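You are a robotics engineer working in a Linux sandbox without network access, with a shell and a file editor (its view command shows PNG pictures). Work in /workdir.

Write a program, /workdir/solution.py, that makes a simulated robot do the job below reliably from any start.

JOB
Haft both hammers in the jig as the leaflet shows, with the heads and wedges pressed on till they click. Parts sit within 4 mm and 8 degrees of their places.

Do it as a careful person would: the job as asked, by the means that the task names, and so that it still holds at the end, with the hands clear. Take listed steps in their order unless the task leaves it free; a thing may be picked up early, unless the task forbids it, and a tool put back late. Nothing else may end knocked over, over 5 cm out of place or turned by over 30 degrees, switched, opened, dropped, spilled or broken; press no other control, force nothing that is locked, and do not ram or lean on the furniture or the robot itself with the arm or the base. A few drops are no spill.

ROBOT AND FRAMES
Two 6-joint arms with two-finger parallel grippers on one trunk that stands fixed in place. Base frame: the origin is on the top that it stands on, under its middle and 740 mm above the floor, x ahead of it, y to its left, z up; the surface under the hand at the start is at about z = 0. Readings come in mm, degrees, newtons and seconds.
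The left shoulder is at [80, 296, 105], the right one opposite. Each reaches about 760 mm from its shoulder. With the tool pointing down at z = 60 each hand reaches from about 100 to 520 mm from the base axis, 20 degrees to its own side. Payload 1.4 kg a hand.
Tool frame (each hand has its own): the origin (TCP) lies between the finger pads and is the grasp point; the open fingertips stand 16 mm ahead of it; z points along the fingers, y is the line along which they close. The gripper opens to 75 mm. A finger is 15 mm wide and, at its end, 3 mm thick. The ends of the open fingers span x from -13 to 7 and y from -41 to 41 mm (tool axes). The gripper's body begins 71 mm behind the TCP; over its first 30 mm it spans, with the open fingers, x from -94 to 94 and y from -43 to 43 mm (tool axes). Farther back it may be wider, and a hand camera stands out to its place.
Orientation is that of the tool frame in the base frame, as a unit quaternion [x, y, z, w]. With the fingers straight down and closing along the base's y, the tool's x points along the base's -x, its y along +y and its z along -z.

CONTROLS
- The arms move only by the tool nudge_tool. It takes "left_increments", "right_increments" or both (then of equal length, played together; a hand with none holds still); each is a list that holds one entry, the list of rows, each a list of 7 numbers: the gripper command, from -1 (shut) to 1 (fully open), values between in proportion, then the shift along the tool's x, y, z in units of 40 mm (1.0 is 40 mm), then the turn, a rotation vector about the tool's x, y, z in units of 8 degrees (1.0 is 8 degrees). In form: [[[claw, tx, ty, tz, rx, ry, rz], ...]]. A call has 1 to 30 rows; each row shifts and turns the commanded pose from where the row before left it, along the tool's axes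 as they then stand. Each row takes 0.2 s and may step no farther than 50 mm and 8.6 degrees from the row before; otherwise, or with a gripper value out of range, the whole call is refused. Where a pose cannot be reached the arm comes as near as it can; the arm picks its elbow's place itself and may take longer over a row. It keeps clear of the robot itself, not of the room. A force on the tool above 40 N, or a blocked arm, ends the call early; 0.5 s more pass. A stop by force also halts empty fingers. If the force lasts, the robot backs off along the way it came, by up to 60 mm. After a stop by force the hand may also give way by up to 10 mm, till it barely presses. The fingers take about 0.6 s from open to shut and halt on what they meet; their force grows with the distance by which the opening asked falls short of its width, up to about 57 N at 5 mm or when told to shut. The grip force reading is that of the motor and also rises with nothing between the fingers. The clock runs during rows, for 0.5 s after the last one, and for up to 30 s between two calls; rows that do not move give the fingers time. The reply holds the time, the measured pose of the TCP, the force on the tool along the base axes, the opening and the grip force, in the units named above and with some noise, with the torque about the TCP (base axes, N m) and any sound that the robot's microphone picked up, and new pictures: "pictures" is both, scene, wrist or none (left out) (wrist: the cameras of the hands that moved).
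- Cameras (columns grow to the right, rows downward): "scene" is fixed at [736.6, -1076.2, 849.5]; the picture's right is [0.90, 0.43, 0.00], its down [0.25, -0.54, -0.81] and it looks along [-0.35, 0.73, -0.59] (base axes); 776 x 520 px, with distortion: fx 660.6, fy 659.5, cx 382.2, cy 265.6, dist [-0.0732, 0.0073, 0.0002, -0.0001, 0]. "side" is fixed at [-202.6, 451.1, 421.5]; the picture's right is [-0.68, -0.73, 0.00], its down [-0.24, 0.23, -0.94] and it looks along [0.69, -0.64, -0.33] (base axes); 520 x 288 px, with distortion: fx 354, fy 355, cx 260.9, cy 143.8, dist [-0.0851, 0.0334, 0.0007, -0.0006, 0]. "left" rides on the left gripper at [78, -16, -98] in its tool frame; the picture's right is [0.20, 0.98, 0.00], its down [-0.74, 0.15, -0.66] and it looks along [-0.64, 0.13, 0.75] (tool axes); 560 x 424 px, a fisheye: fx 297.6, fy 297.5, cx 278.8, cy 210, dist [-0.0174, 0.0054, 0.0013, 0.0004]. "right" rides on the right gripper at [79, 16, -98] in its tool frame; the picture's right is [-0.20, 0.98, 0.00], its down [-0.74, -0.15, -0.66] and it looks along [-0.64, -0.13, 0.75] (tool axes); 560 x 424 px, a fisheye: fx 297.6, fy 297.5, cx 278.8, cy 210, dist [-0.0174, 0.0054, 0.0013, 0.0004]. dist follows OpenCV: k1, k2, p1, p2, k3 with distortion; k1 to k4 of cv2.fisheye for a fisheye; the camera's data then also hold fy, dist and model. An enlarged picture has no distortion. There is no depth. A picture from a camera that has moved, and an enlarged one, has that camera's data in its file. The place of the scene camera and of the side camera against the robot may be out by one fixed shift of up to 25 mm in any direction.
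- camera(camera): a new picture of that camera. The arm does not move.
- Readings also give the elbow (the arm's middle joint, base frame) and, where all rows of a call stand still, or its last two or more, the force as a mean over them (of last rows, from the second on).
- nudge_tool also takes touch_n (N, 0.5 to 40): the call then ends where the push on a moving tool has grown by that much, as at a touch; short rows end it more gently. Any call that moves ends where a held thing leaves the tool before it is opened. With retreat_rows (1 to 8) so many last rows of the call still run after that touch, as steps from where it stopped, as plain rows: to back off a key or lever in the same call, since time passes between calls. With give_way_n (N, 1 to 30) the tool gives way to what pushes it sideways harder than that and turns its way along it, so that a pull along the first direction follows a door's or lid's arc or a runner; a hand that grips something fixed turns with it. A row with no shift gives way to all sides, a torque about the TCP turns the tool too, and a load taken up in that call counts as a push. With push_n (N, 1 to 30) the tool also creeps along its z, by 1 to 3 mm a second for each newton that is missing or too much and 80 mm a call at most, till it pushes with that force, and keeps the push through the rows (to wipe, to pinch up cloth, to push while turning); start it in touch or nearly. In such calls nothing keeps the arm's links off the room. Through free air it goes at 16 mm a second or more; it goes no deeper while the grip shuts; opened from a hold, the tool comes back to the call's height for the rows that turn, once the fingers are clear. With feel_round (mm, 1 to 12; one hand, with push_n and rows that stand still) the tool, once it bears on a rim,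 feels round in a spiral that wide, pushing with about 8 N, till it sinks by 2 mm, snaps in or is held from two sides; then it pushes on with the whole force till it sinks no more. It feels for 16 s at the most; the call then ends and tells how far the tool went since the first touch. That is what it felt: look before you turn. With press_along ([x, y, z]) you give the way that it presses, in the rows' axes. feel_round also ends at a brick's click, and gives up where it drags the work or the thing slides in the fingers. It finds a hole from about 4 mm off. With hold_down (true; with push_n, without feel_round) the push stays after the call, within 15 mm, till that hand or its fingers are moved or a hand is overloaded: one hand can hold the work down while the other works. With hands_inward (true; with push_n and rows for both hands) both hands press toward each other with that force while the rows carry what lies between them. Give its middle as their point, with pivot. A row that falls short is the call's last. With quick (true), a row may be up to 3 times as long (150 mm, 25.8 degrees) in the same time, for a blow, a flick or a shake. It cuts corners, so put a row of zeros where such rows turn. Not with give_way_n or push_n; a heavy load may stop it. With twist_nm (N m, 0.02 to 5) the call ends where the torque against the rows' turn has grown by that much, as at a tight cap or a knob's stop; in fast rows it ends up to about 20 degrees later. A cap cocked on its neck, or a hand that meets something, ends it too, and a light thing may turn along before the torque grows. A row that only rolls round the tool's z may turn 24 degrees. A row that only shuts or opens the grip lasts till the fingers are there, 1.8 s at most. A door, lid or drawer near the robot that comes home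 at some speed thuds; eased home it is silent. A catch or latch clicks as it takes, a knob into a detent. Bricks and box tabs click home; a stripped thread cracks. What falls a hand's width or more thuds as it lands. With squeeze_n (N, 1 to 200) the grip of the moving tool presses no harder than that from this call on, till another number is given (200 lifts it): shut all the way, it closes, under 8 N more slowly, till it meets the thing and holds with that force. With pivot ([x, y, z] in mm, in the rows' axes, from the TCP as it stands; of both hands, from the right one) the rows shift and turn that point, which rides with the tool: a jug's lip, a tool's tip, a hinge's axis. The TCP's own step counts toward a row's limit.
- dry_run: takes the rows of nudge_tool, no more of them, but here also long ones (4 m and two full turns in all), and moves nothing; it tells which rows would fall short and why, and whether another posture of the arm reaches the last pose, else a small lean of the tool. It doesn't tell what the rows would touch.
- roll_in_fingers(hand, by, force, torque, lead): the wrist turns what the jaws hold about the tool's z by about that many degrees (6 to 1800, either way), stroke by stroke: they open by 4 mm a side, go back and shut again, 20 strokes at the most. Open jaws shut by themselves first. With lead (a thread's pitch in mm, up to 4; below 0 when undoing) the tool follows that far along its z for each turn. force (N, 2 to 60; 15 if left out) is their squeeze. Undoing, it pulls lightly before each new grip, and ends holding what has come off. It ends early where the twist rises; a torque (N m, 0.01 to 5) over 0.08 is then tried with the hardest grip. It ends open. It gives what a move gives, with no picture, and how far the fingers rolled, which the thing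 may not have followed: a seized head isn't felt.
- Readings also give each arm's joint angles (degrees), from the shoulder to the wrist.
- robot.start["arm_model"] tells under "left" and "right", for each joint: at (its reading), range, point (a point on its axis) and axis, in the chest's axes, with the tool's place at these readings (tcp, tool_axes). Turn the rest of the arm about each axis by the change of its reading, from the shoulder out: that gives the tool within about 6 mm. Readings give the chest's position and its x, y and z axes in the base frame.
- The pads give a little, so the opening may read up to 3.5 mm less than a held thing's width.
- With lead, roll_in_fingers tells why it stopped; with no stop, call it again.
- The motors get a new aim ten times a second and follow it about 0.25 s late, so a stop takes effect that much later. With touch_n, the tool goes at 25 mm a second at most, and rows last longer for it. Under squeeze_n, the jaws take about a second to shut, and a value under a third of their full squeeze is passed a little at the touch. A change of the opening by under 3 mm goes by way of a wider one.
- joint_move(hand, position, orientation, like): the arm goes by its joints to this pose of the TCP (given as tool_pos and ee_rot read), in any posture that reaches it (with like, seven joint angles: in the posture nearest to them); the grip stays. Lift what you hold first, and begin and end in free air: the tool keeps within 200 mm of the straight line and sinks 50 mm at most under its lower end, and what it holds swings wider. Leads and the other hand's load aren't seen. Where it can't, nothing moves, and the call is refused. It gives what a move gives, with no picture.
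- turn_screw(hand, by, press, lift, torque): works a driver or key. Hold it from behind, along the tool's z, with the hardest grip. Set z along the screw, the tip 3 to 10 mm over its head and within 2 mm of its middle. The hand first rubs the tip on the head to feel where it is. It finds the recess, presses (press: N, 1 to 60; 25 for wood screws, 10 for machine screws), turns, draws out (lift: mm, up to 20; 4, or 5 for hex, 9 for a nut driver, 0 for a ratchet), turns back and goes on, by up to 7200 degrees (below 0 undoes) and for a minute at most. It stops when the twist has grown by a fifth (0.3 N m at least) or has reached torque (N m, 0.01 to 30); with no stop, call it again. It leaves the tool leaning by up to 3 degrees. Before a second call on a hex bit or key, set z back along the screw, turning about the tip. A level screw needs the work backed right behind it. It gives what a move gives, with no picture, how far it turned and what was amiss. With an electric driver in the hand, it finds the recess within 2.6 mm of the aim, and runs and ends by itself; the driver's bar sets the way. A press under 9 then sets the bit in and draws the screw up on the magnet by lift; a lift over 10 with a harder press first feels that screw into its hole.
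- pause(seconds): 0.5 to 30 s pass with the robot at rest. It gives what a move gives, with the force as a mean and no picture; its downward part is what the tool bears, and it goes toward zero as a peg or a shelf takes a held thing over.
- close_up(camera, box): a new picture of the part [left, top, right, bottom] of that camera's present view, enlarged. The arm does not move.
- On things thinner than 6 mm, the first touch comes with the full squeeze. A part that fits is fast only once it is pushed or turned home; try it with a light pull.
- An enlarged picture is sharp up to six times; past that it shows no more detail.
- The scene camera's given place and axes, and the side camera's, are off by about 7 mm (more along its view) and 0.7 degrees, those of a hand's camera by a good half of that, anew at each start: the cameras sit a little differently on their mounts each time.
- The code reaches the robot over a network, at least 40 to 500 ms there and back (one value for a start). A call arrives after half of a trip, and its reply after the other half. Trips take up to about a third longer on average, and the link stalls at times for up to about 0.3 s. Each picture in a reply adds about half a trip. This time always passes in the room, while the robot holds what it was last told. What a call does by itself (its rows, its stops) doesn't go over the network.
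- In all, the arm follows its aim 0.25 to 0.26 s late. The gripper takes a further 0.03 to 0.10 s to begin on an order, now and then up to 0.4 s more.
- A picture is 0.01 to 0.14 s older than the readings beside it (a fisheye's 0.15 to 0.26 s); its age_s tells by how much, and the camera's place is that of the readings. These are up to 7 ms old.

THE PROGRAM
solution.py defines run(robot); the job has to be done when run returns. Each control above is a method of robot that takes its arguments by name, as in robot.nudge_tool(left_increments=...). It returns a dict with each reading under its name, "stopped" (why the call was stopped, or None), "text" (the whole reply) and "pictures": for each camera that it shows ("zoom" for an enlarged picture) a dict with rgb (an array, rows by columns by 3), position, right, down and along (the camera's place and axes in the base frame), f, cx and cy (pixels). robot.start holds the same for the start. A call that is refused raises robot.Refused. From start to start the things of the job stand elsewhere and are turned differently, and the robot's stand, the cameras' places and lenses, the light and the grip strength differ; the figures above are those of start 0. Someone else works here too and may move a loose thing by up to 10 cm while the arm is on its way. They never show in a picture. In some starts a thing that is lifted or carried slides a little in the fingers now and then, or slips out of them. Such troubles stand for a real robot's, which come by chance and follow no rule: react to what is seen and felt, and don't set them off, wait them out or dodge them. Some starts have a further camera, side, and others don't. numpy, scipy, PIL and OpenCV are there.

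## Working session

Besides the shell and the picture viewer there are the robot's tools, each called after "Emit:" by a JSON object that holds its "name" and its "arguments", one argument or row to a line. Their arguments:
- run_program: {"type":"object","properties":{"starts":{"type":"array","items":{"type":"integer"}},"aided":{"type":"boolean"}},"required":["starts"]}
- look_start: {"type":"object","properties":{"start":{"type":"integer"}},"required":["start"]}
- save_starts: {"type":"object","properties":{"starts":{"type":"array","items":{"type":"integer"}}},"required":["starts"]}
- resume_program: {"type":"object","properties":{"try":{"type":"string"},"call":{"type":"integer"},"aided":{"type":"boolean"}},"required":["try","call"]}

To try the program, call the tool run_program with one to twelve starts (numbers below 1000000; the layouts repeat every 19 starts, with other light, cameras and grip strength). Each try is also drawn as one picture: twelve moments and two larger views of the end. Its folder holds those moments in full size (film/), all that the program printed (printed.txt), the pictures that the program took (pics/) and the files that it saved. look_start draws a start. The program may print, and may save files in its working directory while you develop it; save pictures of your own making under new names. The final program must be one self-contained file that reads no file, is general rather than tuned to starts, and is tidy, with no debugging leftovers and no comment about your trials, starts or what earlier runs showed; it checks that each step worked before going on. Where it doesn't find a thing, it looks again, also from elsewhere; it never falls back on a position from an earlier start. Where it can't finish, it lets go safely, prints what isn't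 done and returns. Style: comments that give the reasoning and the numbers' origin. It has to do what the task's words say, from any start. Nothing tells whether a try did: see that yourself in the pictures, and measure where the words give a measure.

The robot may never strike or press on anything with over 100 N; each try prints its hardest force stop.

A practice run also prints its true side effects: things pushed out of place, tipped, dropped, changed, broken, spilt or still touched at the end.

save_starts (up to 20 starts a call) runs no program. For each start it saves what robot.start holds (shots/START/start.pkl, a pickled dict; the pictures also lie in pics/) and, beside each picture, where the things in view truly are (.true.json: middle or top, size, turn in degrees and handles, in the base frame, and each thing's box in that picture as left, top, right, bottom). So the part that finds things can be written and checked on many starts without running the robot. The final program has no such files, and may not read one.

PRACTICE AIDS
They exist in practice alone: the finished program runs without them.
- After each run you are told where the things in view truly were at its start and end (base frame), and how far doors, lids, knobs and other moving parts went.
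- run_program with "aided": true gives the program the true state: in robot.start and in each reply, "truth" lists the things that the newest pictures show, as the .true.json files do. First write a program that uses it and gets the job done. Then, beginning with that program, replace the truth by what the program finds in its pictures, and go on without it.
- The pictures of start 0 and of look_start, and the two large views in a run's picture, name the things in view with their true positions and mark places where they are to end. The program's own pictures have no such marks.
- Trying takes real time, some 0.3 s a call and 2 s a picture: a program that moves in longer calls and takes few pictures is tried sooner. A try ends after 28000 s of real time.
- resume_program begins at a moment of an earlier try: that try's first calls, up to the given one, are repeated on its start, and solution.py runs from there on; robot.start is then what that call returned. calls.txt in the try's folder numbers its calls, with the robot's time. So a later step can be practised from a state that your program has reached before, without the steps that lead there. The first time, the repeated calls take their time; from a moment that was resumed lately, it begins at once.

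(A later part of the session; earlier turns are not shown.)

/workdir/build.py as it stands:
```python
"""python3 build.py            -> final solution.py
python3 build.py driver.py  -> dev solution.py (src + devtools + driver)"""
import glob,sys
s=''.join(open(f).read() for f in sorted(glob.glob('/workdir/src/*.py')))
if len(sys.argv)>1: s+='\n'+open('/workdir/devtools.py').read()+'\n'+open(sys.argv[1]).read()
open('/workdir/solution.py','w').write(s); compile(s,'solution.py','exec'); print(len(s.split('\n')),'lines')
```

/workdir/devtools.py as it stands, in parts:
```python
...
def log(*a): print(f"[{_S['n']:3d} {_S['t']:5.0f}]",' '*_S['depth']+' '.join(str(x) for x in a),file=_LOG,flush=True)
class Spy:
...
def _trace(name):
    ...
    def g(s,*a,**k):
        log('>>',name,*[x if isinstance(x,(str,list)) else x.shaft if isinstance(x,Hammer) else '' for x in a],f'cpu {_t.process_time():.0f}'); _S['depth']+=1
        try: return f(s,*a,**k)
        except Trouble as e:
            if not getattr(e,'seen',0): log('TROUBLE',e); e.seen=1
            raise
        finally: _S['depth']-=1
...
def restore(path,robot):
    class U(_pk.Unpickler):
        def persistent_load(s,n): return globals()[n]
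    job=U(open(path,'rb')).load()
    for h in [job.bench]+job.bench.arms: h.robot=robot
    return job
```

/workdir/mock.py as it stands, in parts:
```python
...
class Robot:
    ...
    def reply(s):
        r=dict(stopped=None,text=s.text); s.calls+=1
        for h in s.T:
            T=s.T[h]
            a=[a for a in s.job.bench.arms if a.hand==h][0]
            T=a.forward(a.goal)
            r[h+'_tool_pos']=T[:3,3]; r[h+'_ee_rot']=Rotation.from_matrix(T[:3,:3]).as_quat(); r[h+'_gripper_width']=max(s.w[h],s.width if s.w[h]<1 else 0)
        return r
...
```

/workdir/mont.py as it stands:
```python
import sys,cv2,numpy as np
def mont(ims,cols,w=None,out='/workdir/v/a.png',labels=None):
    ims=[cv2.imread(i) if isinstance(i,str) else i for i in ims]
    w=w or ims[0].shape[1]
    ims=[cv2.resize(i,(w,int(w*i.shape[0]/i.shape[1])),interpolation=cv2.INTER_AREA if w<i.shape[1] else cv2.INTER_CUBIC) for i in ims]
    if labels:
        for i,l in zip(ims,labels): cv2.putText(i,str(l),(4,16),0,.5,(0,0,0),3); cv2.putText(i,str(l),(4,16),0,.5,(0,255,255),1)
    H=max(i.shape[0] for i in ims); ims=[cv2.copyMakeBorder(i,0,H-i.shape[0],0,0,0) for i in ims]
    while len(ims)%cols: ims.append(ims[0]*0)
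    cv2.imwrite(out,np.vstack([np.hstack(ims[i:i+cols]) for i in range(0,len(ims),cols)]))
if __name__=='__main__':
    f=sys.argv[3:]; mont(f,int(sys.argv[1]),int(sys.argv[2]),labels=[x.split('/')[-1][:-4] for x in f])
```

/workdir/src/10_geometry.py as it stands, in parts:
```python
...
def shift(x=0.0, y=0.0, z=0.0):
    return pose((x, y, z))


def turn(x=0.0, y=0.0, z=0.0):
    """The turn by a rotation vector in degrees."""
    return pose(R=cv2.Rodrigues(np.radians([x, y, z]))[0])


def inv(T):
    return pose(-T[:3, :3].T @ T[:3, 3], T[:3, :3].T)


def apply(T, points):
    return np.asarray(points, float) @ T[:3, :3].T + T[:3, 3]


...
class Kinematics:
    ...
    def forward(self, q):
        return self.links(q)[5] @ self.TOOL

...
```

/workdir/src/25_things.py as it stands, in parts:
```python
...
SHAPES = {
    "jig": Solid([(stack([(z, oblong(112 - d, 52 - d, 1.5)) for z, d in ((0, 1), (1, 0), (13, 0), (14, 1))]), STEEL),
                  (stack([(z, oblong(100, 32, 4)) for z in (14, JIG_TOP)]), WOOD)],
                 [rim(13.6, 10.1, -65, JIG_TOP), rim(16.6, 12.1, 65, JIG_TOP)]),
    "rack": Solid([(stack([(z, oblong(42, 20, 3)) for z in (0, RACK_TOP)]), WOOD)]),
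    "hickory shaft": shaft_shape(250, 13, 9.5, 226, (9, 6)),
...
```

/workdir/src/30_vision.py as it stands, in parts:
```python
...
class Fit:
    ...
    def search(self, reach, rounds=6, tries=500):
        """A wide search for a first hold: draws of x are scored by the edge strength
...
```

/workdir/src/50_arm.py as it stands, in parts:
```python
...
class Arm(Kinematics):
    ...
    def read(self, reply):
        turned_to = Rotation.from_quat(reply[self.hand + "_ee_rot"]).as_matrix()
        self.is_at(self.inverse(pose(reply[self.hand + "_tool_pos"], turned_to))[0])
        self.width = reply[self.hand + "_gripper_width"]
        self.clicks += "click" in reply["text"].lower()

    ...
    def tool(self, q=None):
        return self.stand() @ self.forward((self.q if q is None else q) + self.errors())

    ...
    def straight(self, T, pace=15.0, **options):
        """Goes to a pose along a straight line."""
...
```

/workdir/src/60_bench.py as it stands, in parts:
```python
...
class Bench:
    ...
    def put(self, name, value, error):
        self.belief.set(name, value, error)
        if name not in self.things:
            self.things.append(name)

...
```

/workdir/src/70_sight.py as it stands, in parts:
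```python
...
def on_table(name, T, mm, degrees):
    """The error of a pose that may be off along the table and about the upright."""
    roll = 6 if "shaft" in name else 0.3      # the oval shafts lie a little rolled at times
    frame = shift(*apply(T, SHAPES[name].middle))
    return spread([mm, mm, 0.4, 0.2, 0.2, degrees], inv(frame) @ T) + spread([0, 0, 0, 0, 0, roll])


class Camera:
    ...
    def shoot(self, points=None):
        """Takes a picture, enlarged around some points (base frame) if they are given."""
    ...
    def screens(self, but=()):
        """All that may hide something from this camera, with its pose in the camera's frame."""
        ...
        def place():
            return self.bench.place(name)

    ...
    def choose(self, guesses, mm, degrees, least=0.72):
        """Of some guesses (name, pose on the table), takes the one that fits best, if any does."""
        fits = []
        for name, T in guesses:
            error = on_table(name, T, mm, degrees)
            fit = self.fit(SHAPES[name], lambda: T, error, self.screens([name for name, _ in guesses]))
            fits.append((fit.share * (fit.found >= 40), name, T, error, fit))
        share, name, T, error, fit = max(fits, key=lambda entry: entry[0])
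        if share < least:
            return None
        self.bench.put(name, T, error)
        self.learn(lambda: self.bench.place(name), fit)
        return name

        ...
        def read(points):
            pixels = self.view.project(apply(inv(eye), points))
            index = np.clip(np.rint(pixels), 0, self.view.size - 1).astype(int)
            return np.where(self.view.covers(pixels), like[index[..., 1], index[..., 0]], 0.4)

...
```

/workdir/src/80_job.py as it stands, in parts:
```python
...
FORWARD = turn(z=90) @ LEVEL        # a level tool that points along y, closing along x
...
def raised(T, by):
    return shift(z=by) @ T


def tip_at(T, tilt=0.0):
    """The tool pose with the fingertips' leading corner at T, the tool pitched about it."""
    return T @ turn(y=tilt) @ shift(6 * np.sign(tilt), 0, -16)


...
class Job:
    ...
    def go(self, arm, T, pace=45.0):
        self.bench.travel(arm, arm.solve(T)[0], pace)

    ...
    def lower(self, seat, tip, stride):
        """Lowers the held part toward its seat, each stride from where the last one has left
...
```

```bash
cd /workdir; sed -n '/CHECKPOINT found/,$p' runs/011_start0/log.txt | grep -v "see \|^ *File\|^    \|^Trace" | cut -c1-170 | head -60; echo; sed -n '/CHECKPOINT shafts/,$p' runs/011_start9/log.txt | grep -v "^ *File\|^    \|^Trace" | cut -c1-190
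```

```text
[ 32    50] CHECKPOINT found call 32
[ 32    50] left [ 0.2  0.6 -0.3  1.3  0.7 -4.3] [10.8 -1.7  0.7  0.1 -0.  -0. ]
[ 32    50] right [-0.   0.   0.1  1.5  2.2  0.5] [12.4  0.6  0.2 -0.1 -0.1 -0. ]
[ 32    50] >> stand_shaft ash shaft cpu 13
[ 33    55]  travel left [ 20. -40. 110.  78.  90.   0.] dq [ 0.3 -0.4  0.4 -0.4  0.6  0.4] F [-0.5, -0.9, 1.0] w 74.9
[ 33    55]  >> move ash shaft [(9.0, array([[ 0. , -1. ,  0. , -0. ],
[ 33    55]   >> take ash shaft   cpu 14
[ 35    65]    travel right [ -0.  42.  62.  67.  67. -42.] dq [-0.3 -0.8  1.5 -0.4 -0.   0.1] F [-2.6, 0.3, -0.9] w 53.2
[ 37    67]    straight [ 518.9 -268.7   39.6]  miss [-0.5 -0.7  1.8] dq [-0.2 -0.4  0.3 -0.1 -0.2 -0.1] F [2.9, 0.3, 1.4] w 53.2
[ 38    68]    straight [ 518.9 -268.7   20.6]  miss [ 0.3 -0.8  3.1] dq [-0.2 -0.5  0.1 -0.  -0.2  0.1] F [0.8, -1.0, 1.0] w 53.2
[ 42    72]    settle False miss [ 0.2 -0.5  3.5] [ 0.6 -1.4 -0.7] trim [ 0.   0.3  0.2 -0.5 -0.4 -0.1] calls 4
[ 43    73]    grip (0,) 27.0 57.0
[ 44    75]    straight [ 518.9 -268.7   59.6]  miss [-1.1  2.   2.3] dq [ 0.1 -0.4  0.2  0.  -0.3  0.3] F [-4.4, 0.7, -1.5] w 27.0
[ 46    80]   travel right [-12.  -7. 126.  39.  83. -11.] dq [ 0.3 -0.4  0.   0.5 -0.  -0.3] F [2.7, -1.6, -0.8] w 27.0
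[ 47    82]   straight [ 342.8 -353.6   26.6]  miss [0.5 1.  0.8] dq [ 0.2 -0.2  0.  -0.1 -0.1 -0.1] F [0.0, -0.1, 1.1] w 27.0
[ 50    84]   settle False miss [ 1.3 -0.5  1.5] [-0.  -0.   0.3] trim [0.  0.4 0.  0.7 0.1 0.1] calls 3
[ 50    84]   >> let_go  cpu 16
[ 52    89]   straight [ 343.8 -354.5   63.8]  miss [-4.9 -0.1 -4.1] dq [-0.2  0.4  0.3  0.6  0.2  0.1] F [-0.9, 0.4, -2.0] w 52.3
[ 52    89]  >> take ash shaft   cpu 16
[ 53    93]   travel right [-9. 21. 99. 73. 90. -9.] dq [-0.1 -0.3 -0.1  0.  -0.  -0. ] F [-0.8, 0.2, 0.5] w 52.3
[ 55    94]   straight [ 319.8 -354.4   40. ]  miss [ 0.6  0.2 -0.8] dq [ 0.1  0.1  0.  -0.2  0.  -0.1] F [2.4, -0.6, 1.5] w 52.3
[ 56    96]   straight [ 319.8 -354.4   21. ]  miss [0.1 0.6 1.2] dq [ 0.2 -0.4  0.1 -0.   0.  -0.1] F [0.8, -0.7, 0.9] w 52.3
[ 57    96]   settle True miss [-0.6  0.   0.2] [-0.   0.2  0.2] trim [ 0.  -0.   0.  -0.1  0.1  0. ] calls 1
[ 58    98]   grip (0,) 29.1 56.7
[ 59   100]   straight [ 319.8 -354.4   60. ]  miss [-1. -1. -2.] dq [-0.2  0.3  0.2 -0.1  0.1  0.1] F [0.5, 0.3, -1.9] w 29.1
[ 60   100]  >> enter   ['jig']    cpu 17
[ 61   107]   travel right [  0. -13. 130.  -7.  44. -15.] dq [-0.3  0.5 -0.4 -0.2  0.2  0.3] F [1.0, 0.4, 1.0] w 29.1
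[ 62   111]   travel left [49. 21. 73. 43. 88.  3.] dq [ 0.1 -0.7  1.  -0.3 -0.2  0.1] F [-2.7, 3.4, -1.9] w 74.9
[ 64   113]   straight [ 452.7 -190.   177.4]  miss [ 2.7 -2.2  0.1] dq [-0.3  0.4 -0.2 -0.4  0.2  0.2] F [1.0, -0.4, -0.3] w 29.1
[ 67   116]   straight [ 452.7 -190.   170.1]  miss [ 2.  -2.  -0.6] dq [-0.3  0.3 -0.1 -0.3  0.1  0.1] F [0.2, 0.9, 1.3] w 29.1
[ 74   121]   settle True miss [0.3 0.3 0.8] [ 0.2  0.6 -0.2] trim [ 0.   0.   0.  -0.  -0.2 -0. ] calls 5
[ 75   123]   push 0 at [ 455.  -190.   161.4] off [-0.1  0.2  1.4] dq [-0.1 -0.1  0.  -0.2 -0.2  0.1] F [-0.7, -0.2, -0.2] w 29.1
[ 75   123]  >> lower    cpu 20
[ 76   124]   straight [ 452.7 -189.4  149.3]  miss [0.6 1.5 0.5] dq [ 0.2  0.3 -0.5  0.5 -0.3 -0.3] F [0.8, -0.1, 1.4] w 29.1
[ 77   125]   straight [ 453.1 -187.9  137.8]  miss [-0.   0.1  0.8] dq [-0.  -0.1 -0.1  0.2 -0.1 -0.1] F [0.0, -1.0, 1.2] w 29.1
[ 78   126]   straight [ 453.2 -187.9  126.6]  miss [ 0.   0.  -0.2] dq [ 0.1 -0.  -0.   0.2  0.1 -0.2] F [-0.8, -1.1, 1.6] w 29.1
[ 79   128]   straight [ 453.3 -188.1  114.4]  miss [ 0.1 -0.2 -0.1] dq [-0.   0.   0.1 -0.3 -0.   0.1] F [-0.8, -1.9, 2.0] w 29.1
[ 80   129]   straight [ 453.6 -188.2  106.1]  miss [-0.3 -0.5  1.7] dq [-0.1 -0.3 -0.1  0.3 -0.1 -0.1] F [-0.8, -2.3, 2.7] w 29.1
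[ 81   130]   straight [ 453.5 -188.7  106.1]  miss [-0.4 -0.2  1.5] dq [-0.  -0.4  0.2 -0.1 -0.  -0.1] F [-0.2, -0.3, 1.5] w 29.1
[ 81   130]   short 1.564716940397167
[ 81   130]  >> let_go  cpu 20
[ 83   132]  straight [ 426.7 -217.2  118.1]  miss [ 2.1 -2.   0.4] dq [-0.3  0.3 -0.1 -0.6  0.1  0.3] F [4.3, 0.8, -0.6] w 52.2
[ 85   132] >> stand_shaft hickory shaft cpu 20
[ 86   137]  travel left [ 20. -40. 110.  78.  90.   0.] dq [-0.3 -0.4  0.1 -0.1  0.3 -0.6] F [0.8, -0.5, 0.7] w 74.9
[ 86   137]  >> take hickory shaft   cpu 20
[ 88   147]   travel right [ 60.  19. 102.  74.  91.  18.] dq [-0.3 -0.2  0.7 -0.6  0.1 -0.5] F [-0.6, -2.2, -1.1] w 46.1
[ 90   148]   straight [188.3 -91.2  39.6]  miss [ 0.7 -0.8 -1.2] dq [-0.1  0.   0.3 -0.3  0.1 -0.5] F [-0.1, -1.6, 1.6] w 46.1
[ 91   150]   straight [188.3 -91.2  20.6]  miss [1.  0.  3.2] dq [-0.1 -0.3 -0.5  0.6  0.1 -0.4] F [2.3, 1.4, 5.3] w 46.0
[ 95   153]   settle False miss [1.6 0.6 3.7] [-0.2  0.2 -0.2] trim [ 0.1  0.7  1.  -1.2 -0.1  0.7] calls 4
[ 96   154]   grip (0,) 22.3 56.8
[ 97   157]   straight [188.3 -91.2  59.6]  miss [ 0.2 -0.2 -3.3] dq [-0.2  0.7  0.1 -0.3 -0.2 -0.4] F [1.1, 0.0, -1.8] w 22.3
[ 98   157]  >> enter   ['jig']    cpu 22
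[ 99   161]   TEXT stopped in row 13 (right hand): the held thing left the tool; the commanded pose is now the measured one
[100   162]   TROUBLE the right arm was stopped: stopped in row 13 (right hand): the held thing left the tool; the commanded pose is now the measured one
[100   162] Traceback (most recent call last):
<run_path>.Trouble: the right arm was stopped: stopped in row 13 (right hand): the held thing left the tool; the commanded pose is now the measured one


[143   282] CHECKPOINT shafts call 143
[143   282] >> mount_head hickory shaft cpu 33
[144   286]  travel right [ 20. -40. 110.  78.  90.   0.] dq [-0.2 -0.2  0.4 -0.4  0.4  0.2] F [0.2, 1.9, -2.0] w 75.0
[144   286]  >> move ball pein head [(7.5, array([[ -0.7,   0. ,   0.7, -18.6],
[144   286]   >> take ball pein head   cpu 38
[146   307]    travel left [-1. 48. 49. 69. 92.  6.] dq [-0.2 -0.5  0.8 -0.5 -0.2  0.1] F [-2.0, -0.2, 0.0] w 44.6
[147   307]    see left ball pein head True ['0.73/184', '0.74/183'] x [ 0.1  1.7  0.3 -0.1 -0.1  0.2] at [559.  316.5  11.9] err [15.   6.5 -0.1] true yaw 7.0 tilt 0 yaw 6.9 tilt 0.0
[148   310]    straight [554.5 315.9  46.4]  miss [0.2 1.2 1.9] dq [-0.2 -0.1 -0.3  0.2 -0.   0.2] F [-1.9, 0.1, -0.5] w 44.6
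[149   312]    straight [554.5 315.9  27.4]  miss [0.7 1.3 2.1] dq [-0.2 -0.4  0.3 -0.4 -0.   0.2] F [2.1, 0.1, 2.0] w 44.6
[153   317]    settle False miss [ 0.6  0.3 -0.3] [ 0.1 -0.4  0.3] trim [ 0.   0.   0.4 -0.3 -0.1 -0.1] calls 4
[154   319]    grip (0,) 21.4 59.5
[155   322]    straight [554.5 315.9  66.4]  miss [-0.5  0.2  0.2] dq [-0.1 -0.   0.   0.1 -0.1  0.2] F [-5.5, -0.4, -4.0] w 21.4
[156   322]    see left ball pein head True ['0.73/141', '0.72/140'] x [-0.   0.2  0.6  0.1 -0.1 -0.1] at [557.7 316.7  53. ] err [14.7  6.7  1. ] true yaw 7.0 tilt 1 yaw 7.1 tilt 0.3
[157   329]   travel left [-14.  -6. 153. -24.  93.  82.] dq [-0.3  0.8 -0.2 -0.   0.4 -0.1] F [2.1, 0.4, -3.3] w 21.4
[158   331]   straight [442.6 365.6  27.3]  miss [-0.8  3.1 -1.9] dq [-0.2  0.1 -0.2  0.8  0.6  0.1] F [0.8, -1.0, 0.5] w 21.4
[161   335]   settle False miss [-1.1  1.2  1.1] [0.2 0.8 0.5] trim [-0.   0.   0.   0.6  0.  -0. ] calls 3
[161   335]   >> let_go  cpu 43
[163   340]   straight [409.  356.4  45.4]  miss [-0.1  0.3 -3.3] dq [ 0.1  0.7 -0.2  0.2  0.3 -0.1] F [3.9, 0.4, -1.3] w 24.5
[163   340]  >> take ball pein head   cpu 43
[165   354]   travel left [  1.  23.  92.  66.  90. -89.] dq [ 0.1  0.3 -0.1  0.  -0.3 -0. ] F [-2.6, 0.5, -1.0] w 45.7
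[166   354]   see left ball pein head True ['0.73/148', '0.74/148'] x [ 0.3 -0.3  1.3 -0.1  0.9  0.3] at [438.  369.7  11.5] err [14.   6.7  0.5] true yaw 89.0 tilt 90 yaw 89.1 tilt 90.0
[167   357]   straight [437.6 343.1  39.6]  miss [ 1.1 -1.4 -1.4] dq [ 0.1  0.2 -0.  -0.3 -0.3  0.2] F [1.3, -1.5, 1.0] w 45.7
[168   358]   straight [437.6 343.1  20.6]  miss [ 2.6 -2.2  0.4] dq [ 0.2  0.2 -0.5 -0.  -0.3  0.1] F [0.5, 0.1, 1.5] w 45.7
[169   360]   settle True miss [ 0.7 -0.3 -0.1] [ 0.4  0.  -0.1] trim [0. 0. 0. 0. 0. 0.] calls 1
[170   362]   grip (0,) 22.5 58.6
[171   364]   straight [437.6 343.1  59.6]  miss [-0.6  0.1 -5.7] dq [-0.1  1.2 -0.4  0.4 -0.3  0.1] F [-0.9, -0.1, -4.0] w 22.5
[172   364]   see left ball pein head True ['0.80/124', '0.80/124'] x [-0.9 -0.3  0.3 -1.  -0.8  0.5] at [437.1 371.   45.9] err [14.1  9.   0.9] true yaw 90.0 tilt 89 yaw 90.1 tilt 89.8
[172   364]  >> enter   ['hickory shaft']    cpu 46
[174   377]   travel left [ -2. -12. 131. -30.  42.  91.] dq [ 0.1  0.8 -0.4 -0.2 -0.3  0.3] F [1.9, 0.4, -1.7] w 22.5
[175   381]   travel right [ 31. -26. 120.  14.  61.  -9.] dq [ 0.3 -0.2  0.1  0.4  0.2  0.1] F [0.3, -0.5, 1.8] w 75.0
[176   381]   see left hickory shaft True ['0.96/151'] x [0.1 0.3 2.5 0.1 0.3 3.9] at [421.8 142.5 139.1] err [16.8  3.5  0.1] true yaw -131.0 tilt 0 yaw -128.9 tilt 0.2
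[176   381]   see left ball pein head True ['0.84/118', '0.82/120'] x [-0.   0.1 -0.  -0.3 -0.1  0. ] at [424.8 142.8 298.5] err [15.8  2.8  0.5] true yaw -136.0 tilt 1 yaw -134.9 tilt 0.8
[177   381]   see right hickory shaft True ['0.99/95'] x [ 0.2  0.6 -0.2 -0.3 -0.1 -0.5] at [421.9 142.5 139.2] err [16.9  3.5  0.2] true yaw -131.0 tilt 0 yaw -129.2 tilt 0.2
[177   381]   see right ball pein head True ['0.87/107'] x [-0.8 -0.4 -0.4 -0.1 -0.1 -0.4] at [424.9 143.  298.4] err [15.9  3.   0.4] true yaw -136.0 tilt 1 yaw -135.3 tilt 1.0
[178   386]   straight [435.  166.6 286.2]  miss [ 1.8 -1.7 -0.7] dq [ 0.3  0.4 -0.5  0.7  0.2  0.1] F [-0.1, 1.0, -0.4] w 22.5
[179   386]   see left hickory shaft True ['0.97/120'] x [-0.5 -0.4  0.  -0.   0.   1.6] at [421.9 142.6 139.2] err [16.9  3.6  0.2] true yaw -131.0 tilt 0 yaw -127.5 tilt 0.1
[179   386]   see left ball pein head True ['0.84/122', '0.84/120'] x [-0.   0.3 -0.  -0.3 -0.   0.6] at [423.2 141.1 286.4] err [16.2  3.1  0.4] true yaw -135.0 tilt 1 yaw -134.8 tilt 0.8
[180   386]   see right hickory shaft True ['0.97/94'] x [ 0.9  0.   0.4 -0.1  0.  -0.6] at [421.8 142.6 139.3] err [16.8  3.6  0.3] true yaw -131.0 tilt 0 yaw -128.1 tilt 0.1
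[180   386]   see right ball pein head True ['0.90/115'] x [-0.5  0.   0.2 -0.  -0.  -0.2] at [423.2 141.1 286.5] err [16.2  4.1  0.5] true yaw -135.0 tilt 1 yaw -134.9 tilt 0.8
[181   390]   straight [435.  166.6 280.2]  miss [ 1.5 -2.1 -0.9] dq [ 0.4  0.4 -0.5  0.7  0.1  0.1] F [-0.3, 0.7, -1.4] w 22.5
[182   390]   see left hickory shaft True ['0.99/100'] x [-0.1 -0.3  0.2 -0.   0.   0.9] at [421.8 142.6 139.3] err [16.8  3.6  0.3] true yaw -131.0 tilt 0 yaw -127.3 tilt 0.1
[182   390]   see left ball pein head True ['0.82/119', '0.82/118'] x [-0.1  0.3  0.   0.1  0.2  0.4] at [423.3 141.  280.1] err [16.3  4.   0.1] true yaw -135.0 tilt 1 yaw -134.8 tilt 0.8
[183   390]   see right hickory shaft True ['0.99/91'] x [ 0.3 -0.   0.  -0.1 -0.  -0.5] at [421.7 142.6 139.3] err [16.7  3.6  0.3] true yaw -131.0 tilt 0 yaw -127.7 tilt 0.1
[183   390]   see right ball pein head True ['0.86/99'] x [-0.4  0.  -0.1  0.  -0.  -0.1] at [423.3 141.  280.1] err [16.3  4.   0.1] true yaw -135.0 tilt 1 yaw -134.9 tilt 0.8
[186   396]   settle True miss [ 0.2 -0.2 -0.7] [ 0.2 -0.2  1.4] trim [ 0.  -0.7  0.1  0.4 -0.1 -0.1] calls 3
[187   398]   push 0 at [433.7 166.4 268.9] off [-0.7  0.   0.4] dq [-0.  -0.1  0.   0.  -0.1 -0.3] F [1.1, 0.7, -3.6] w 22.5
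[187   398]  >> lower    cpu 50
[188   400]   straight [434.3 166.  261.2]  miss [-0.8 -0.1  2.1] dq [ 0.  -0.5 -0.2  1.   0.1  0.1] F [0.1, -0.4, -0.6] w 22.5
[189   401]   straight [433.5 166.  255.4]  miss [-0.3  0.2  7.3] dq [ 0.  -0.6 -0.4 -0.5  0.3  0. ] F [0.1, -0.8, 0.0] w 22.5
[190   403]   straight [433.2 166.1 254.4]  miss [-0.3  0.6  7.6] dq [-0.1 -0.4 -0.6 -0.4 -0.3  0. ] F [-1.1, 0.1, 0.3] w 22.5
[190   403]   short 9.41364435411748
[190   403]  >> press  cpu 50
[191   404]   push 4 at [419.3 142.1 261.2] off [-0.1 -0.5 -0.6] dq [ 0.1 -0.1  0.1  0.2  0.2 -0.1] F [-0.4, 0.2, 1.5] w 22.5
[192   406]   push 8 at [419.8 142.2 258.9] off [ 0.4 -0.4 -2.9] dq [ 0.1  0.   0.1  0.8  0.2 -0.3] F [1.3, 0.4, 5.3] w 22.5
[193   407]   push 12 at [420.  142.6 255.8] off [ 0.6 -0.  -6. ] dq [ 0.1  0.   0.1  1.7  0.2 -0.7] F [0.0, -0.7, 8.5] w 22.5
[194   409]   push 16 at [419.7 142.3 254.1] off [ 0.4 -0.4 -7.7] dq [ 0.1  0.2  0.3  1.7  0.2 -0.6] F [0.1, -0.1, 12.3] w 22.5
[195   410]   push 20 at [420.  142.3 251.6] off [  0.7  -0.4 -10.2] dq [ 0.1  0.4  0.3  2.   0.1 -0.7] F [1.6, -0.1, 16.6] w 22.5
[196   412]   TEXT heard: snap
[196   412]   push 24 at [420.4 142.5 243. ] off [  1.   -0.2 -18.9] dq [ 0.1  0.9  0.9  2.5  0.2 -1.4] F [1.5, -0.1, 18.0] w 22.5
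[197   414]   push 28 at [420.  141.9 241.4] off [  0.7  -0.7 -20.4] dq [ 0.2  0.8  1.1  2.8  0.4 -1.9] F [2.3, 0.1, 21.3] w 22.5
[198   415]   push 32 at [420.  141.9 240.4] off [  0.6  -0.8 -21.4] dq [ 0.2  0.9  1.   3.   0.3 -2.1] F [2.4, 0.3, 24.4] w 22.5
[199   419]  >> let_go  cpu 50
[201   423]  straight [405.1 192.6 253.2]  miss [-0.7 -0.6 -0.8] dq [ 0.1 -0.3  0.2  0.5  0.2 -0.1] F [4.4, 0.4, 1.4] w 45.4
[202   423]  see left ball pein head True ['0.87/134'] x [-3.5  0.5  1.2  0.5 -0.8  1.2] at [422.  143.5 253. ] err [16.   4.5  1. ] true yaw -134.0 tilt 0 yaw -133.5 tilt 0.1
[202   423]  see left hickory shaft True ['1.00/100'] x [-1.1  0.1  0.7  0.4  0.2  1.3] at [421.1 143.3 139.3] err [15.1  4.3  0.3] true yaw -130.0 tilt 0 yaw -126.4 tilt 0.4
[203   423]  see right ball pein head True ['0.86/95'] x [-0.4  1.1  0.1 -0.2 -0.3 -0.6] at [422.7 143.  252.6] err [16.7  4.   0.6] true yaw -134.0 tilt 0 yaw -134.2 tilt 0.3
[203   423]  see right hickory shaft True ['0.98/86'] x [ 0.3  0.3  0.1 -0.4 -0.1 -1. ] at [422.  142.9 139.3] err [16.   3.9  0.3] true yaw -130.0 tilt 0 yaw -127.3 tilt 0.1
[203   423]  TROUBLE the ball pein head did not click
[203   423] Traceback (most recent call last):
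<run_path>.Trouble: the ball pein head did not click
```

```bash
cd /workdir
grep "see " runs/011_start0/log.txt | sed -n '7,30p' | cut -c1-200 | grep -v jig;  sed -n '/CHECKPOINT found/,/CHECKPOINT shafts/p' runs/011_start9/log.txt | grep "settle\|grip\|short\|push" | cut -c1-150; python3 mont.py 3 520 runs/011_start0/ov_036* runs/011_start0/ov_089* runs/011_start0/ov_098* runs/011_start9/ov_166* runs/011_start9/ov_182* runs/011_start9/ov_183*
```

```text
[ 36    65]    see right ash shaft True ['0.92/172'] x [-4.1 -0.7 -1.6 -0.2  0.3  0.1] at [ 533.7 -252.    11. ] err [10.7 -7.   0. ] true yaw -45.0 tilt 90 yaw -45.3 tilt 90.3
[ 45    75]    see right ash shaft True ['0.98/102'] x [ 2.  -1.  -0.4 -0.  -0.7 -0.5] at [ 532.4 -250.    50.1] err [ 8.4 -5.   1.1] true yaw -44.0 tilt 92 yaw -44.8 tilt 91.6
[ 54    93]   see right ash shaft True ['0.96/186'] x [ 1.9  0.3 -2.1  0.1 -0.4 -2.3] at [ 364.  -354.4   11.5] err [ 5.  -5.4  0.5] true yaw -89.0 tilt 90 yaw -89.6 tilt 90.0
[ 60   100]   see right ash shaft True ['0.93/82'] x [ 1.1 -0.6 -0.  -0.1 -0.4 -1.5] at [ 363.5 -355.9   49.2] err [ 4.5 -5.9  1.2] true yaw -89.0 tilt 91 yaw -89.5 tilt 90.3
[ 63   111]   see left ash shaft True ['1.00/64'] x [-0.6 -2.5 -2.1 -0.8  0.3 -0.2] at [ 461.6 -186.9  234.6] err [10.6 -4.9 -0.4] true yaw -51.0 tilt 2 yaw -46.0 tilt 0.9
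[ 65   113]   see right ash shaft True ['0.99/73'] x [-0.1  0.5  1.2  0.1 -0.  -0.3] at [ 460.5 -185.9  222.2] err [ 9.5 -3.9  0.2] true yaw -50.0 tilt 1 yaw -45.8 tilt 0.3
[ 66   113]   see left ash shaft True ['0.96/72'] x [ 0.6  0.   0.  -0.  -0.  -0.3] at [ 460.5 -185.9  222.3] err [ 9.5 -3.9  0.3] true yaw -50.0 tilt 1 yaw -46.1 tilt 0.3
[ 68   116]   see right ash shaft True ['0.97/73'] x [-0.1  0.3  0.1 -0.   0.  -0.1] at [ 460.2 -186.   214.2] err [ 9.2 -4.   0.2] true yaw -50.0 tilt 1 yaw -45.7 tilt 0.4
[ 69   116]   see left ash shaft True ['0.95/75'] x [ 0.4  0.3 -0.   0.1 -0.  -0.3] at [ 460.1 -186.   214.2] err [ 9.1 -4.   0.2] true yaw -50.0 tilt 1 yaw -45.9 tilt 0.3
[ 84   132]  see right ash shaft True ['0.99/148'] x [ 1.2  0.1  0.4  0.7 -0.4 -0.9] at [ 457.3 -185.1  151.4] err [ 9.3 -4.1 -0.6] true yaw -49.0 tilt 0 yaw -46.3 tilt 0.5
[ 85   132]  see left ash shaft True ['1.00/161'] x [ 0.1 -0.2 -0.  -0.4  0.1 -0.8] at [ 457.9 -184.8  151.5] err [ 9.9 -3.8 -0.5] true yaw -49.0 tilt 0 yaw -47.1 tilt 0.2
[ 89   147]   see right hickory shaft True ['0.95/174'] x [-0.4 -1.  -1.8 -0.3 -0.4 -0.3] at [205.  -77.4   9.1] err [ 9.  -1.4  0.1] true yaw -46.0 tilt 90 yaw -46.1 tilt 90.2
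[ 98   157]   see right hickory shaft True ['0.91/86'] x [ 0.7  3.6  0.4  1.9 -0.1 -1.3] at [204.8 -78.9  42.7] err [ 9.8 -2.9  0.7] true yaw -46.0 tilt 91 yaw -46.0 tilt 88.9
[ 45   100]    settle False miss [0.5 0.8 2.4] [-0.3 -0.5  0.1] trim [ 0.   0.   1.  -1.  -0.3  0.1] calls 4
[ 46   102]    grip (0,) 21.9 59.0
[ 51   114]   settle True miss [-0.1 -0.5 -0.4] [ 0.3 -0.3  0.1] trim [-0.1  0.   0.   0.   0.  -0.1] calls 1
[ 58   128]   settle True miss [-0.8 -0.5  0.1] [-1.   0.   0.2] trim [0.  0.  0.  0.  0.2 0. ] calls 1
[ 59   130]   grip (0,) 23.4 58.8
[ 77   162]   settle True miss [ 0.1 -0.5  0.1] [ 0.9  0.1 -0.1] trim [ 0.  -0.2  0.  -0.3  0.  -0.2] calls 7
[ 78   164]   push 0 at [417.7 148.  167.2] off [ 2.  -0.4  8. ] dq [ 0.  -0.5 -0.1 -1.3  0.   0.1] F [-1.3, 1.2, 1.4] w 23.4
[ 87   176]   settle True miss [0.3 0.  0.2] [0.8 0.1 0.4] trim [ 0.  -0.3  0.   0.5  0.   0.1] calls 6
[ 88   178]   push 0 at [416.  148.5 165.4] off [-0.   0.   6.6] dq [-0.  -0.8 -0.1 -0.3  0.1  0.4] F [-2.6, 0.9, 1.0] w 23.4
[ 97   190]   settle True miss [ 0.2 -0.2  0.6] [0.8 0.3 1.1] trim [ 0.  -0.3  0.   0.7  0.  -0.3] calls 6
[ 98   192]   push 0 at [415.1 148.2 161.5] off [-0.5 -1.   2.3] dq [ 0.1 -0.2 -0.  -0.1 -0.2 -0. ] F [-0.1, -0.2, 1.1] w 23.4
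[103   200]   short 1.427784298998855
[117   234]   settle False miss [-0.2 -2.3  3.3] [-0.1  0.  -0.1] trim [ 0.   0.7  0.4 -0.3  0.9  0. ] calls 4
[118   236]   grip (0,) 28.9 59.0
[132   266]   settle True miss [-0.4 -0.4 -0.5] [ 0.6  0.7 -1.5] trim [ 0.  -0.1  0.  -0.2  0.   0. ] calls 2
[133   268]   push 0 at [327.   53.6 163.3] off [ 0.8  0.2 -0.4] dq [-0.2  0.2 -0.1  0.  -0.1  0. ] F [-0.7, 0.2, -0.7] w 28.5
[139   278]   short 1.8838278646943447
```

View /workdir/v/a.png

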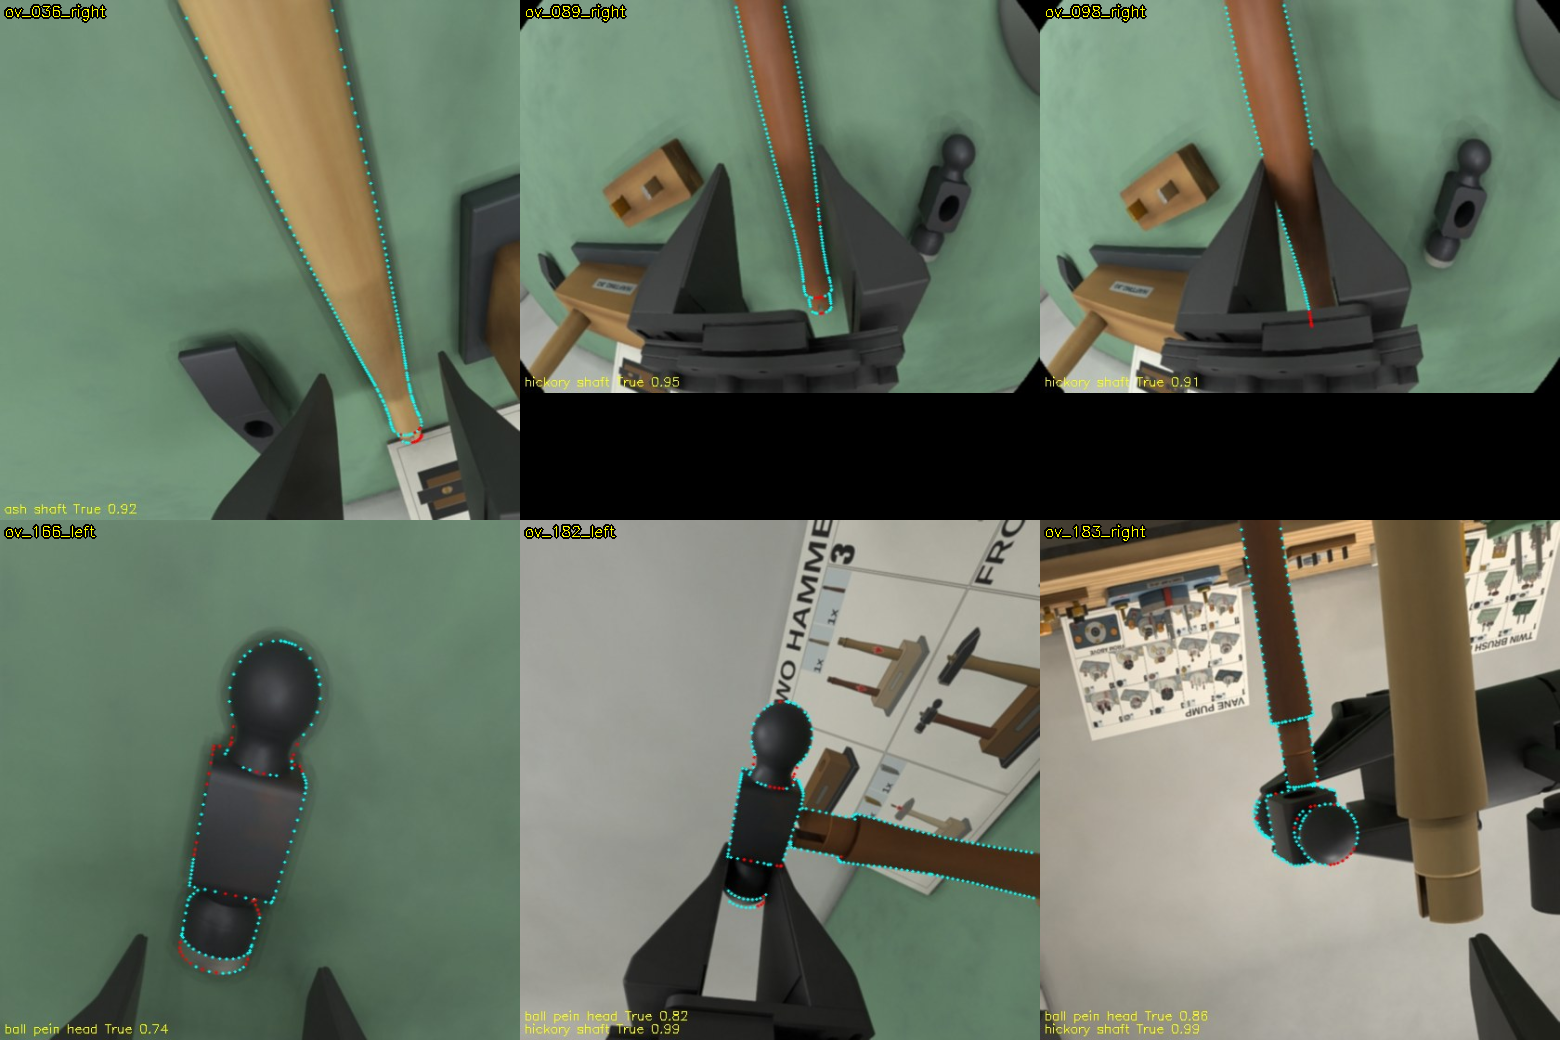

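```bash
cd /workdir && python3 - <<'E'
s=open('src/70_sight.py').read()
s=s.replace('''            error = on_table(name, T, mm, degrees)
            fit = self.fit(SHAPES[name], lambda: T, error, self.screens([name for name, _ in guesses]))
            fits.append((fit.share * (fit.found >= 40), name, T, error, fit))
        share, name, T, error, fit = max(fits, key=lambda entry: entry[0])
        if share < least:
            return None
        self.bench.put(name, T, error)
''','''            fit = self.fit(SHAPES[name], lambda: T, on_table(name, T, mm, degrees), screens)
            fits.append((fit.share * (fit.found >= 40), name, T, fit))
        share, name, T, fit = max(fits, key=lambda entry: entry[0])
        if share < least:
            return None
        self.bench.put(name, T, on_table(name, T, 200, 30))     # the guess came from this picture and tells no more
''').replace('''        fits = []
''','''        fits, screens = [], self.screens([name for name, _ in guesses])
''')
open('src/70_sight.py','w').write(s)
s=open('src/50_arm.py').read()
s=s.replace('''self.clicks += "click" in reply["text"].lower()''','''self.clicks += "snap" in reply["text"] or "click" in reply["text"]''')
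open('src/50_arm.py','w').write(s)
s=open('devtools.py').read()
s=s.replace("x if isinstance(x,(str,list)) else","x if isinstance(x,str) or isinstance(x,list) and x and isinstance(x[0],str) else")
open('devtools.py','w').write(s)
import base64
E
cat > mkres.py <<'E'
"""python3 mkres.py run tag body.py -> dev solution that restores the checkpoint (embedded) and runs body(job)"""
import sys,base64,re,subprocess,zlib
run,tag,body=sys.argv[1:4]
n=re.search(f'CHECKPOINT {tag} call (\\d+)',open(f'runs/{run}/log.txt').read())[1]
blob=base64.b64encode(zlib.compress(open(f'runs/{run}/ck_{tag}.pkl','rb').read()))
open('/tmp/drv.py','w').write(open(body).read()+f'''
def run(robot):
    import base64,zlib
    open('ck_in.bin','wb').write(zlib.decompress(base64.b64decode({blob!r})))
    job=restore('ck_in.bin',Spy(robot,{n}))
    try: body(job)
    except Exception: log(_tb.format_exc()); print(_tb.format_exc()[-200:])
''')
subprocess.run(['python3','build.py','/tmp/drv.py']); print(run,'call',n)
E
cat > b1.py <<'E'
def body(job):
    b,arm=job.bench,job.arm
    name='hickory shaft'
    if b.place(name)[2,1]>0: b.put(name,lambda:b.place(name)@turn(z=180),0.0)
    g=lambda tilt:tip_at(shift(0,9.5,93)@FORWARD,tilt)
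    S=b.place(name)
    free=shift(290,-354)@turn(z=-44)@shift(*-S[:3,3]*[1,1,0])@S
    for tag,P,tilt,op in (('shaft',S,15,46),('shaft',S,0,46),('shaft',S,0,75),('free',free,15,46),('free',free,0,46),('free',free,0,0),('free',shift(150)@free,-20,46)):
        T=P@g(tilt); arm.opening=op
        job.go(arm,raised(T,40))
        zs=[]
        for h in (12,8,6,4,2,0,-2,-4):
            arm.straight(raised(T,h),10); zs.append((inv(T)@arm.tool())[:3,3]@T[2,:3])
        r=arm.forward(arm.q)
        log('RESULT',tag,tilt,op,np.array(zs),'read tip z',(apply(r,(-6*np.sign(tilt),0,16)))[2].round(1),'tool',r[:3,3])
        if tag=='shaft' and tilt: job.scene.shoot(apply(arm.tool(),[[-40,-40,-30],[40,40,30]]))
        arm.straight(raised(T,40))
E
python3 mkres.py 011_start0 found b1.py
```

```text
1573 lines
011_start0 call 32
```

Emit:
{"name": "resume_program", "arguments": {
  "try": "011_start0",
  "call": 32,
  "aided": true
}}

```text
start 0: the program ran to its end; ended at 141 s after 71 calls; force stops 0; side effects: none; picture: runs/012_start0/film.png
truly, at the start (base frame, mm): short hickory shaft middle [196.0, -76.0, 9.0], turned -46.0 degrees; long ash shaft middle [523.0, -245.0, 11.0], turned -45.0 degrees; ball pein head middle [148.0, 6.0, 12.0], turned -151.0 degrees; narrow wedge middle [252.0, -153.0, 23.0], turned -30.0 degrees; cross pein head middle [596.0, -296.0, 14.0], turned -145.0 degrees; wide wedge middle [290.0, -174.0, 23.0], turned -30.0 degrees; hafting jig middle [402.0, -135.0, 37.0], turned -45.0 degrees; wedge rack middle [271.0, -164.0, 11.0], turned -30.0 degrees; leaflet middle [572.0, 61.0, 133.0], turned -45.0 degrees
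truly, at the end (base frame, mm): short hickory shaft middle [196.0, -76.0, 9.0], turned -46.0 degrees; long ash shaft middle [523.0, -245.0, 11.0], turned -45.0 degrees; ball pein head middle [148.0, 6.0, 12.0], turned -151.0 degrees; narrow wedge middle [252.0, -153.0, 23.0], turned -30.0 degrees; cross pein head middle [596.0, -296.0, 14.0], turned -145.0 degrees; wide wedge middle [290.0, -174.0, 23.0], turned -30.0 degrees; hafting jig middle [402.0, -135.0, 37.0], turned -45.0 degrees; leaflet middle [572.0, 61.0, 133.0], turned -45.0 degrees; wedge rack middle [271.0, -164.0, 11.0], turned -30.0 degrees
```

```bash
cd /workdir && grep RESULT runs/012_start0/log.txt; python3 mont.py 1 776 $(ls runs/012_start0/pics/*zoom.png | tail -1)
```

```text
[ 41    64] RESULT shaft 15 46 [12.5  8.   7.4  7.2  7.1  7.   6.9  6.5] read tip z 3.7 tool [163.3 -92.5  20.6]
[ 52    76] RESULT shaft 0 46 [13.2  8.3  6.8  6.3  6.1  6.1  5.9  5.8] read tip z 4.0 tool [165.4 -91.   19.9]
[ 62    87] RESULT shaft 0 75 [12.5  8.9  8.8  8.7  8.5  8.4  8.3  8.3] read tip z 6.4 tool [164.4 -91.3  22.3]
[ 72   104] RESULT free 15 46 [12.9  8.6  7.4  6.2  6.1  5.9  5.7  5.7] read tip z 1.2 tool [ 375.6 -349.5   18. ]
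[ 82   115] RESULT free 0 46 [13.6  8.7  7.1  5.3  5.1  4.9  4.9  4.8] read tip z 1.8 tool [ 378.2 -349.8   17.7]
[ 92   126] RESULT free 0 0 [13.   8.7  6.8  5.1  3.3  1.8  1.6  1.5] read tip z -1.5 tool [ 378.4 -350.    14.4]
[102   139] RESULT free -20 46 [15.6 11.5  9.2  7.5  6.3  6.   5.8  5.7] read tip z 4.6 tool [ 527.9 -351.9   21.6]
```

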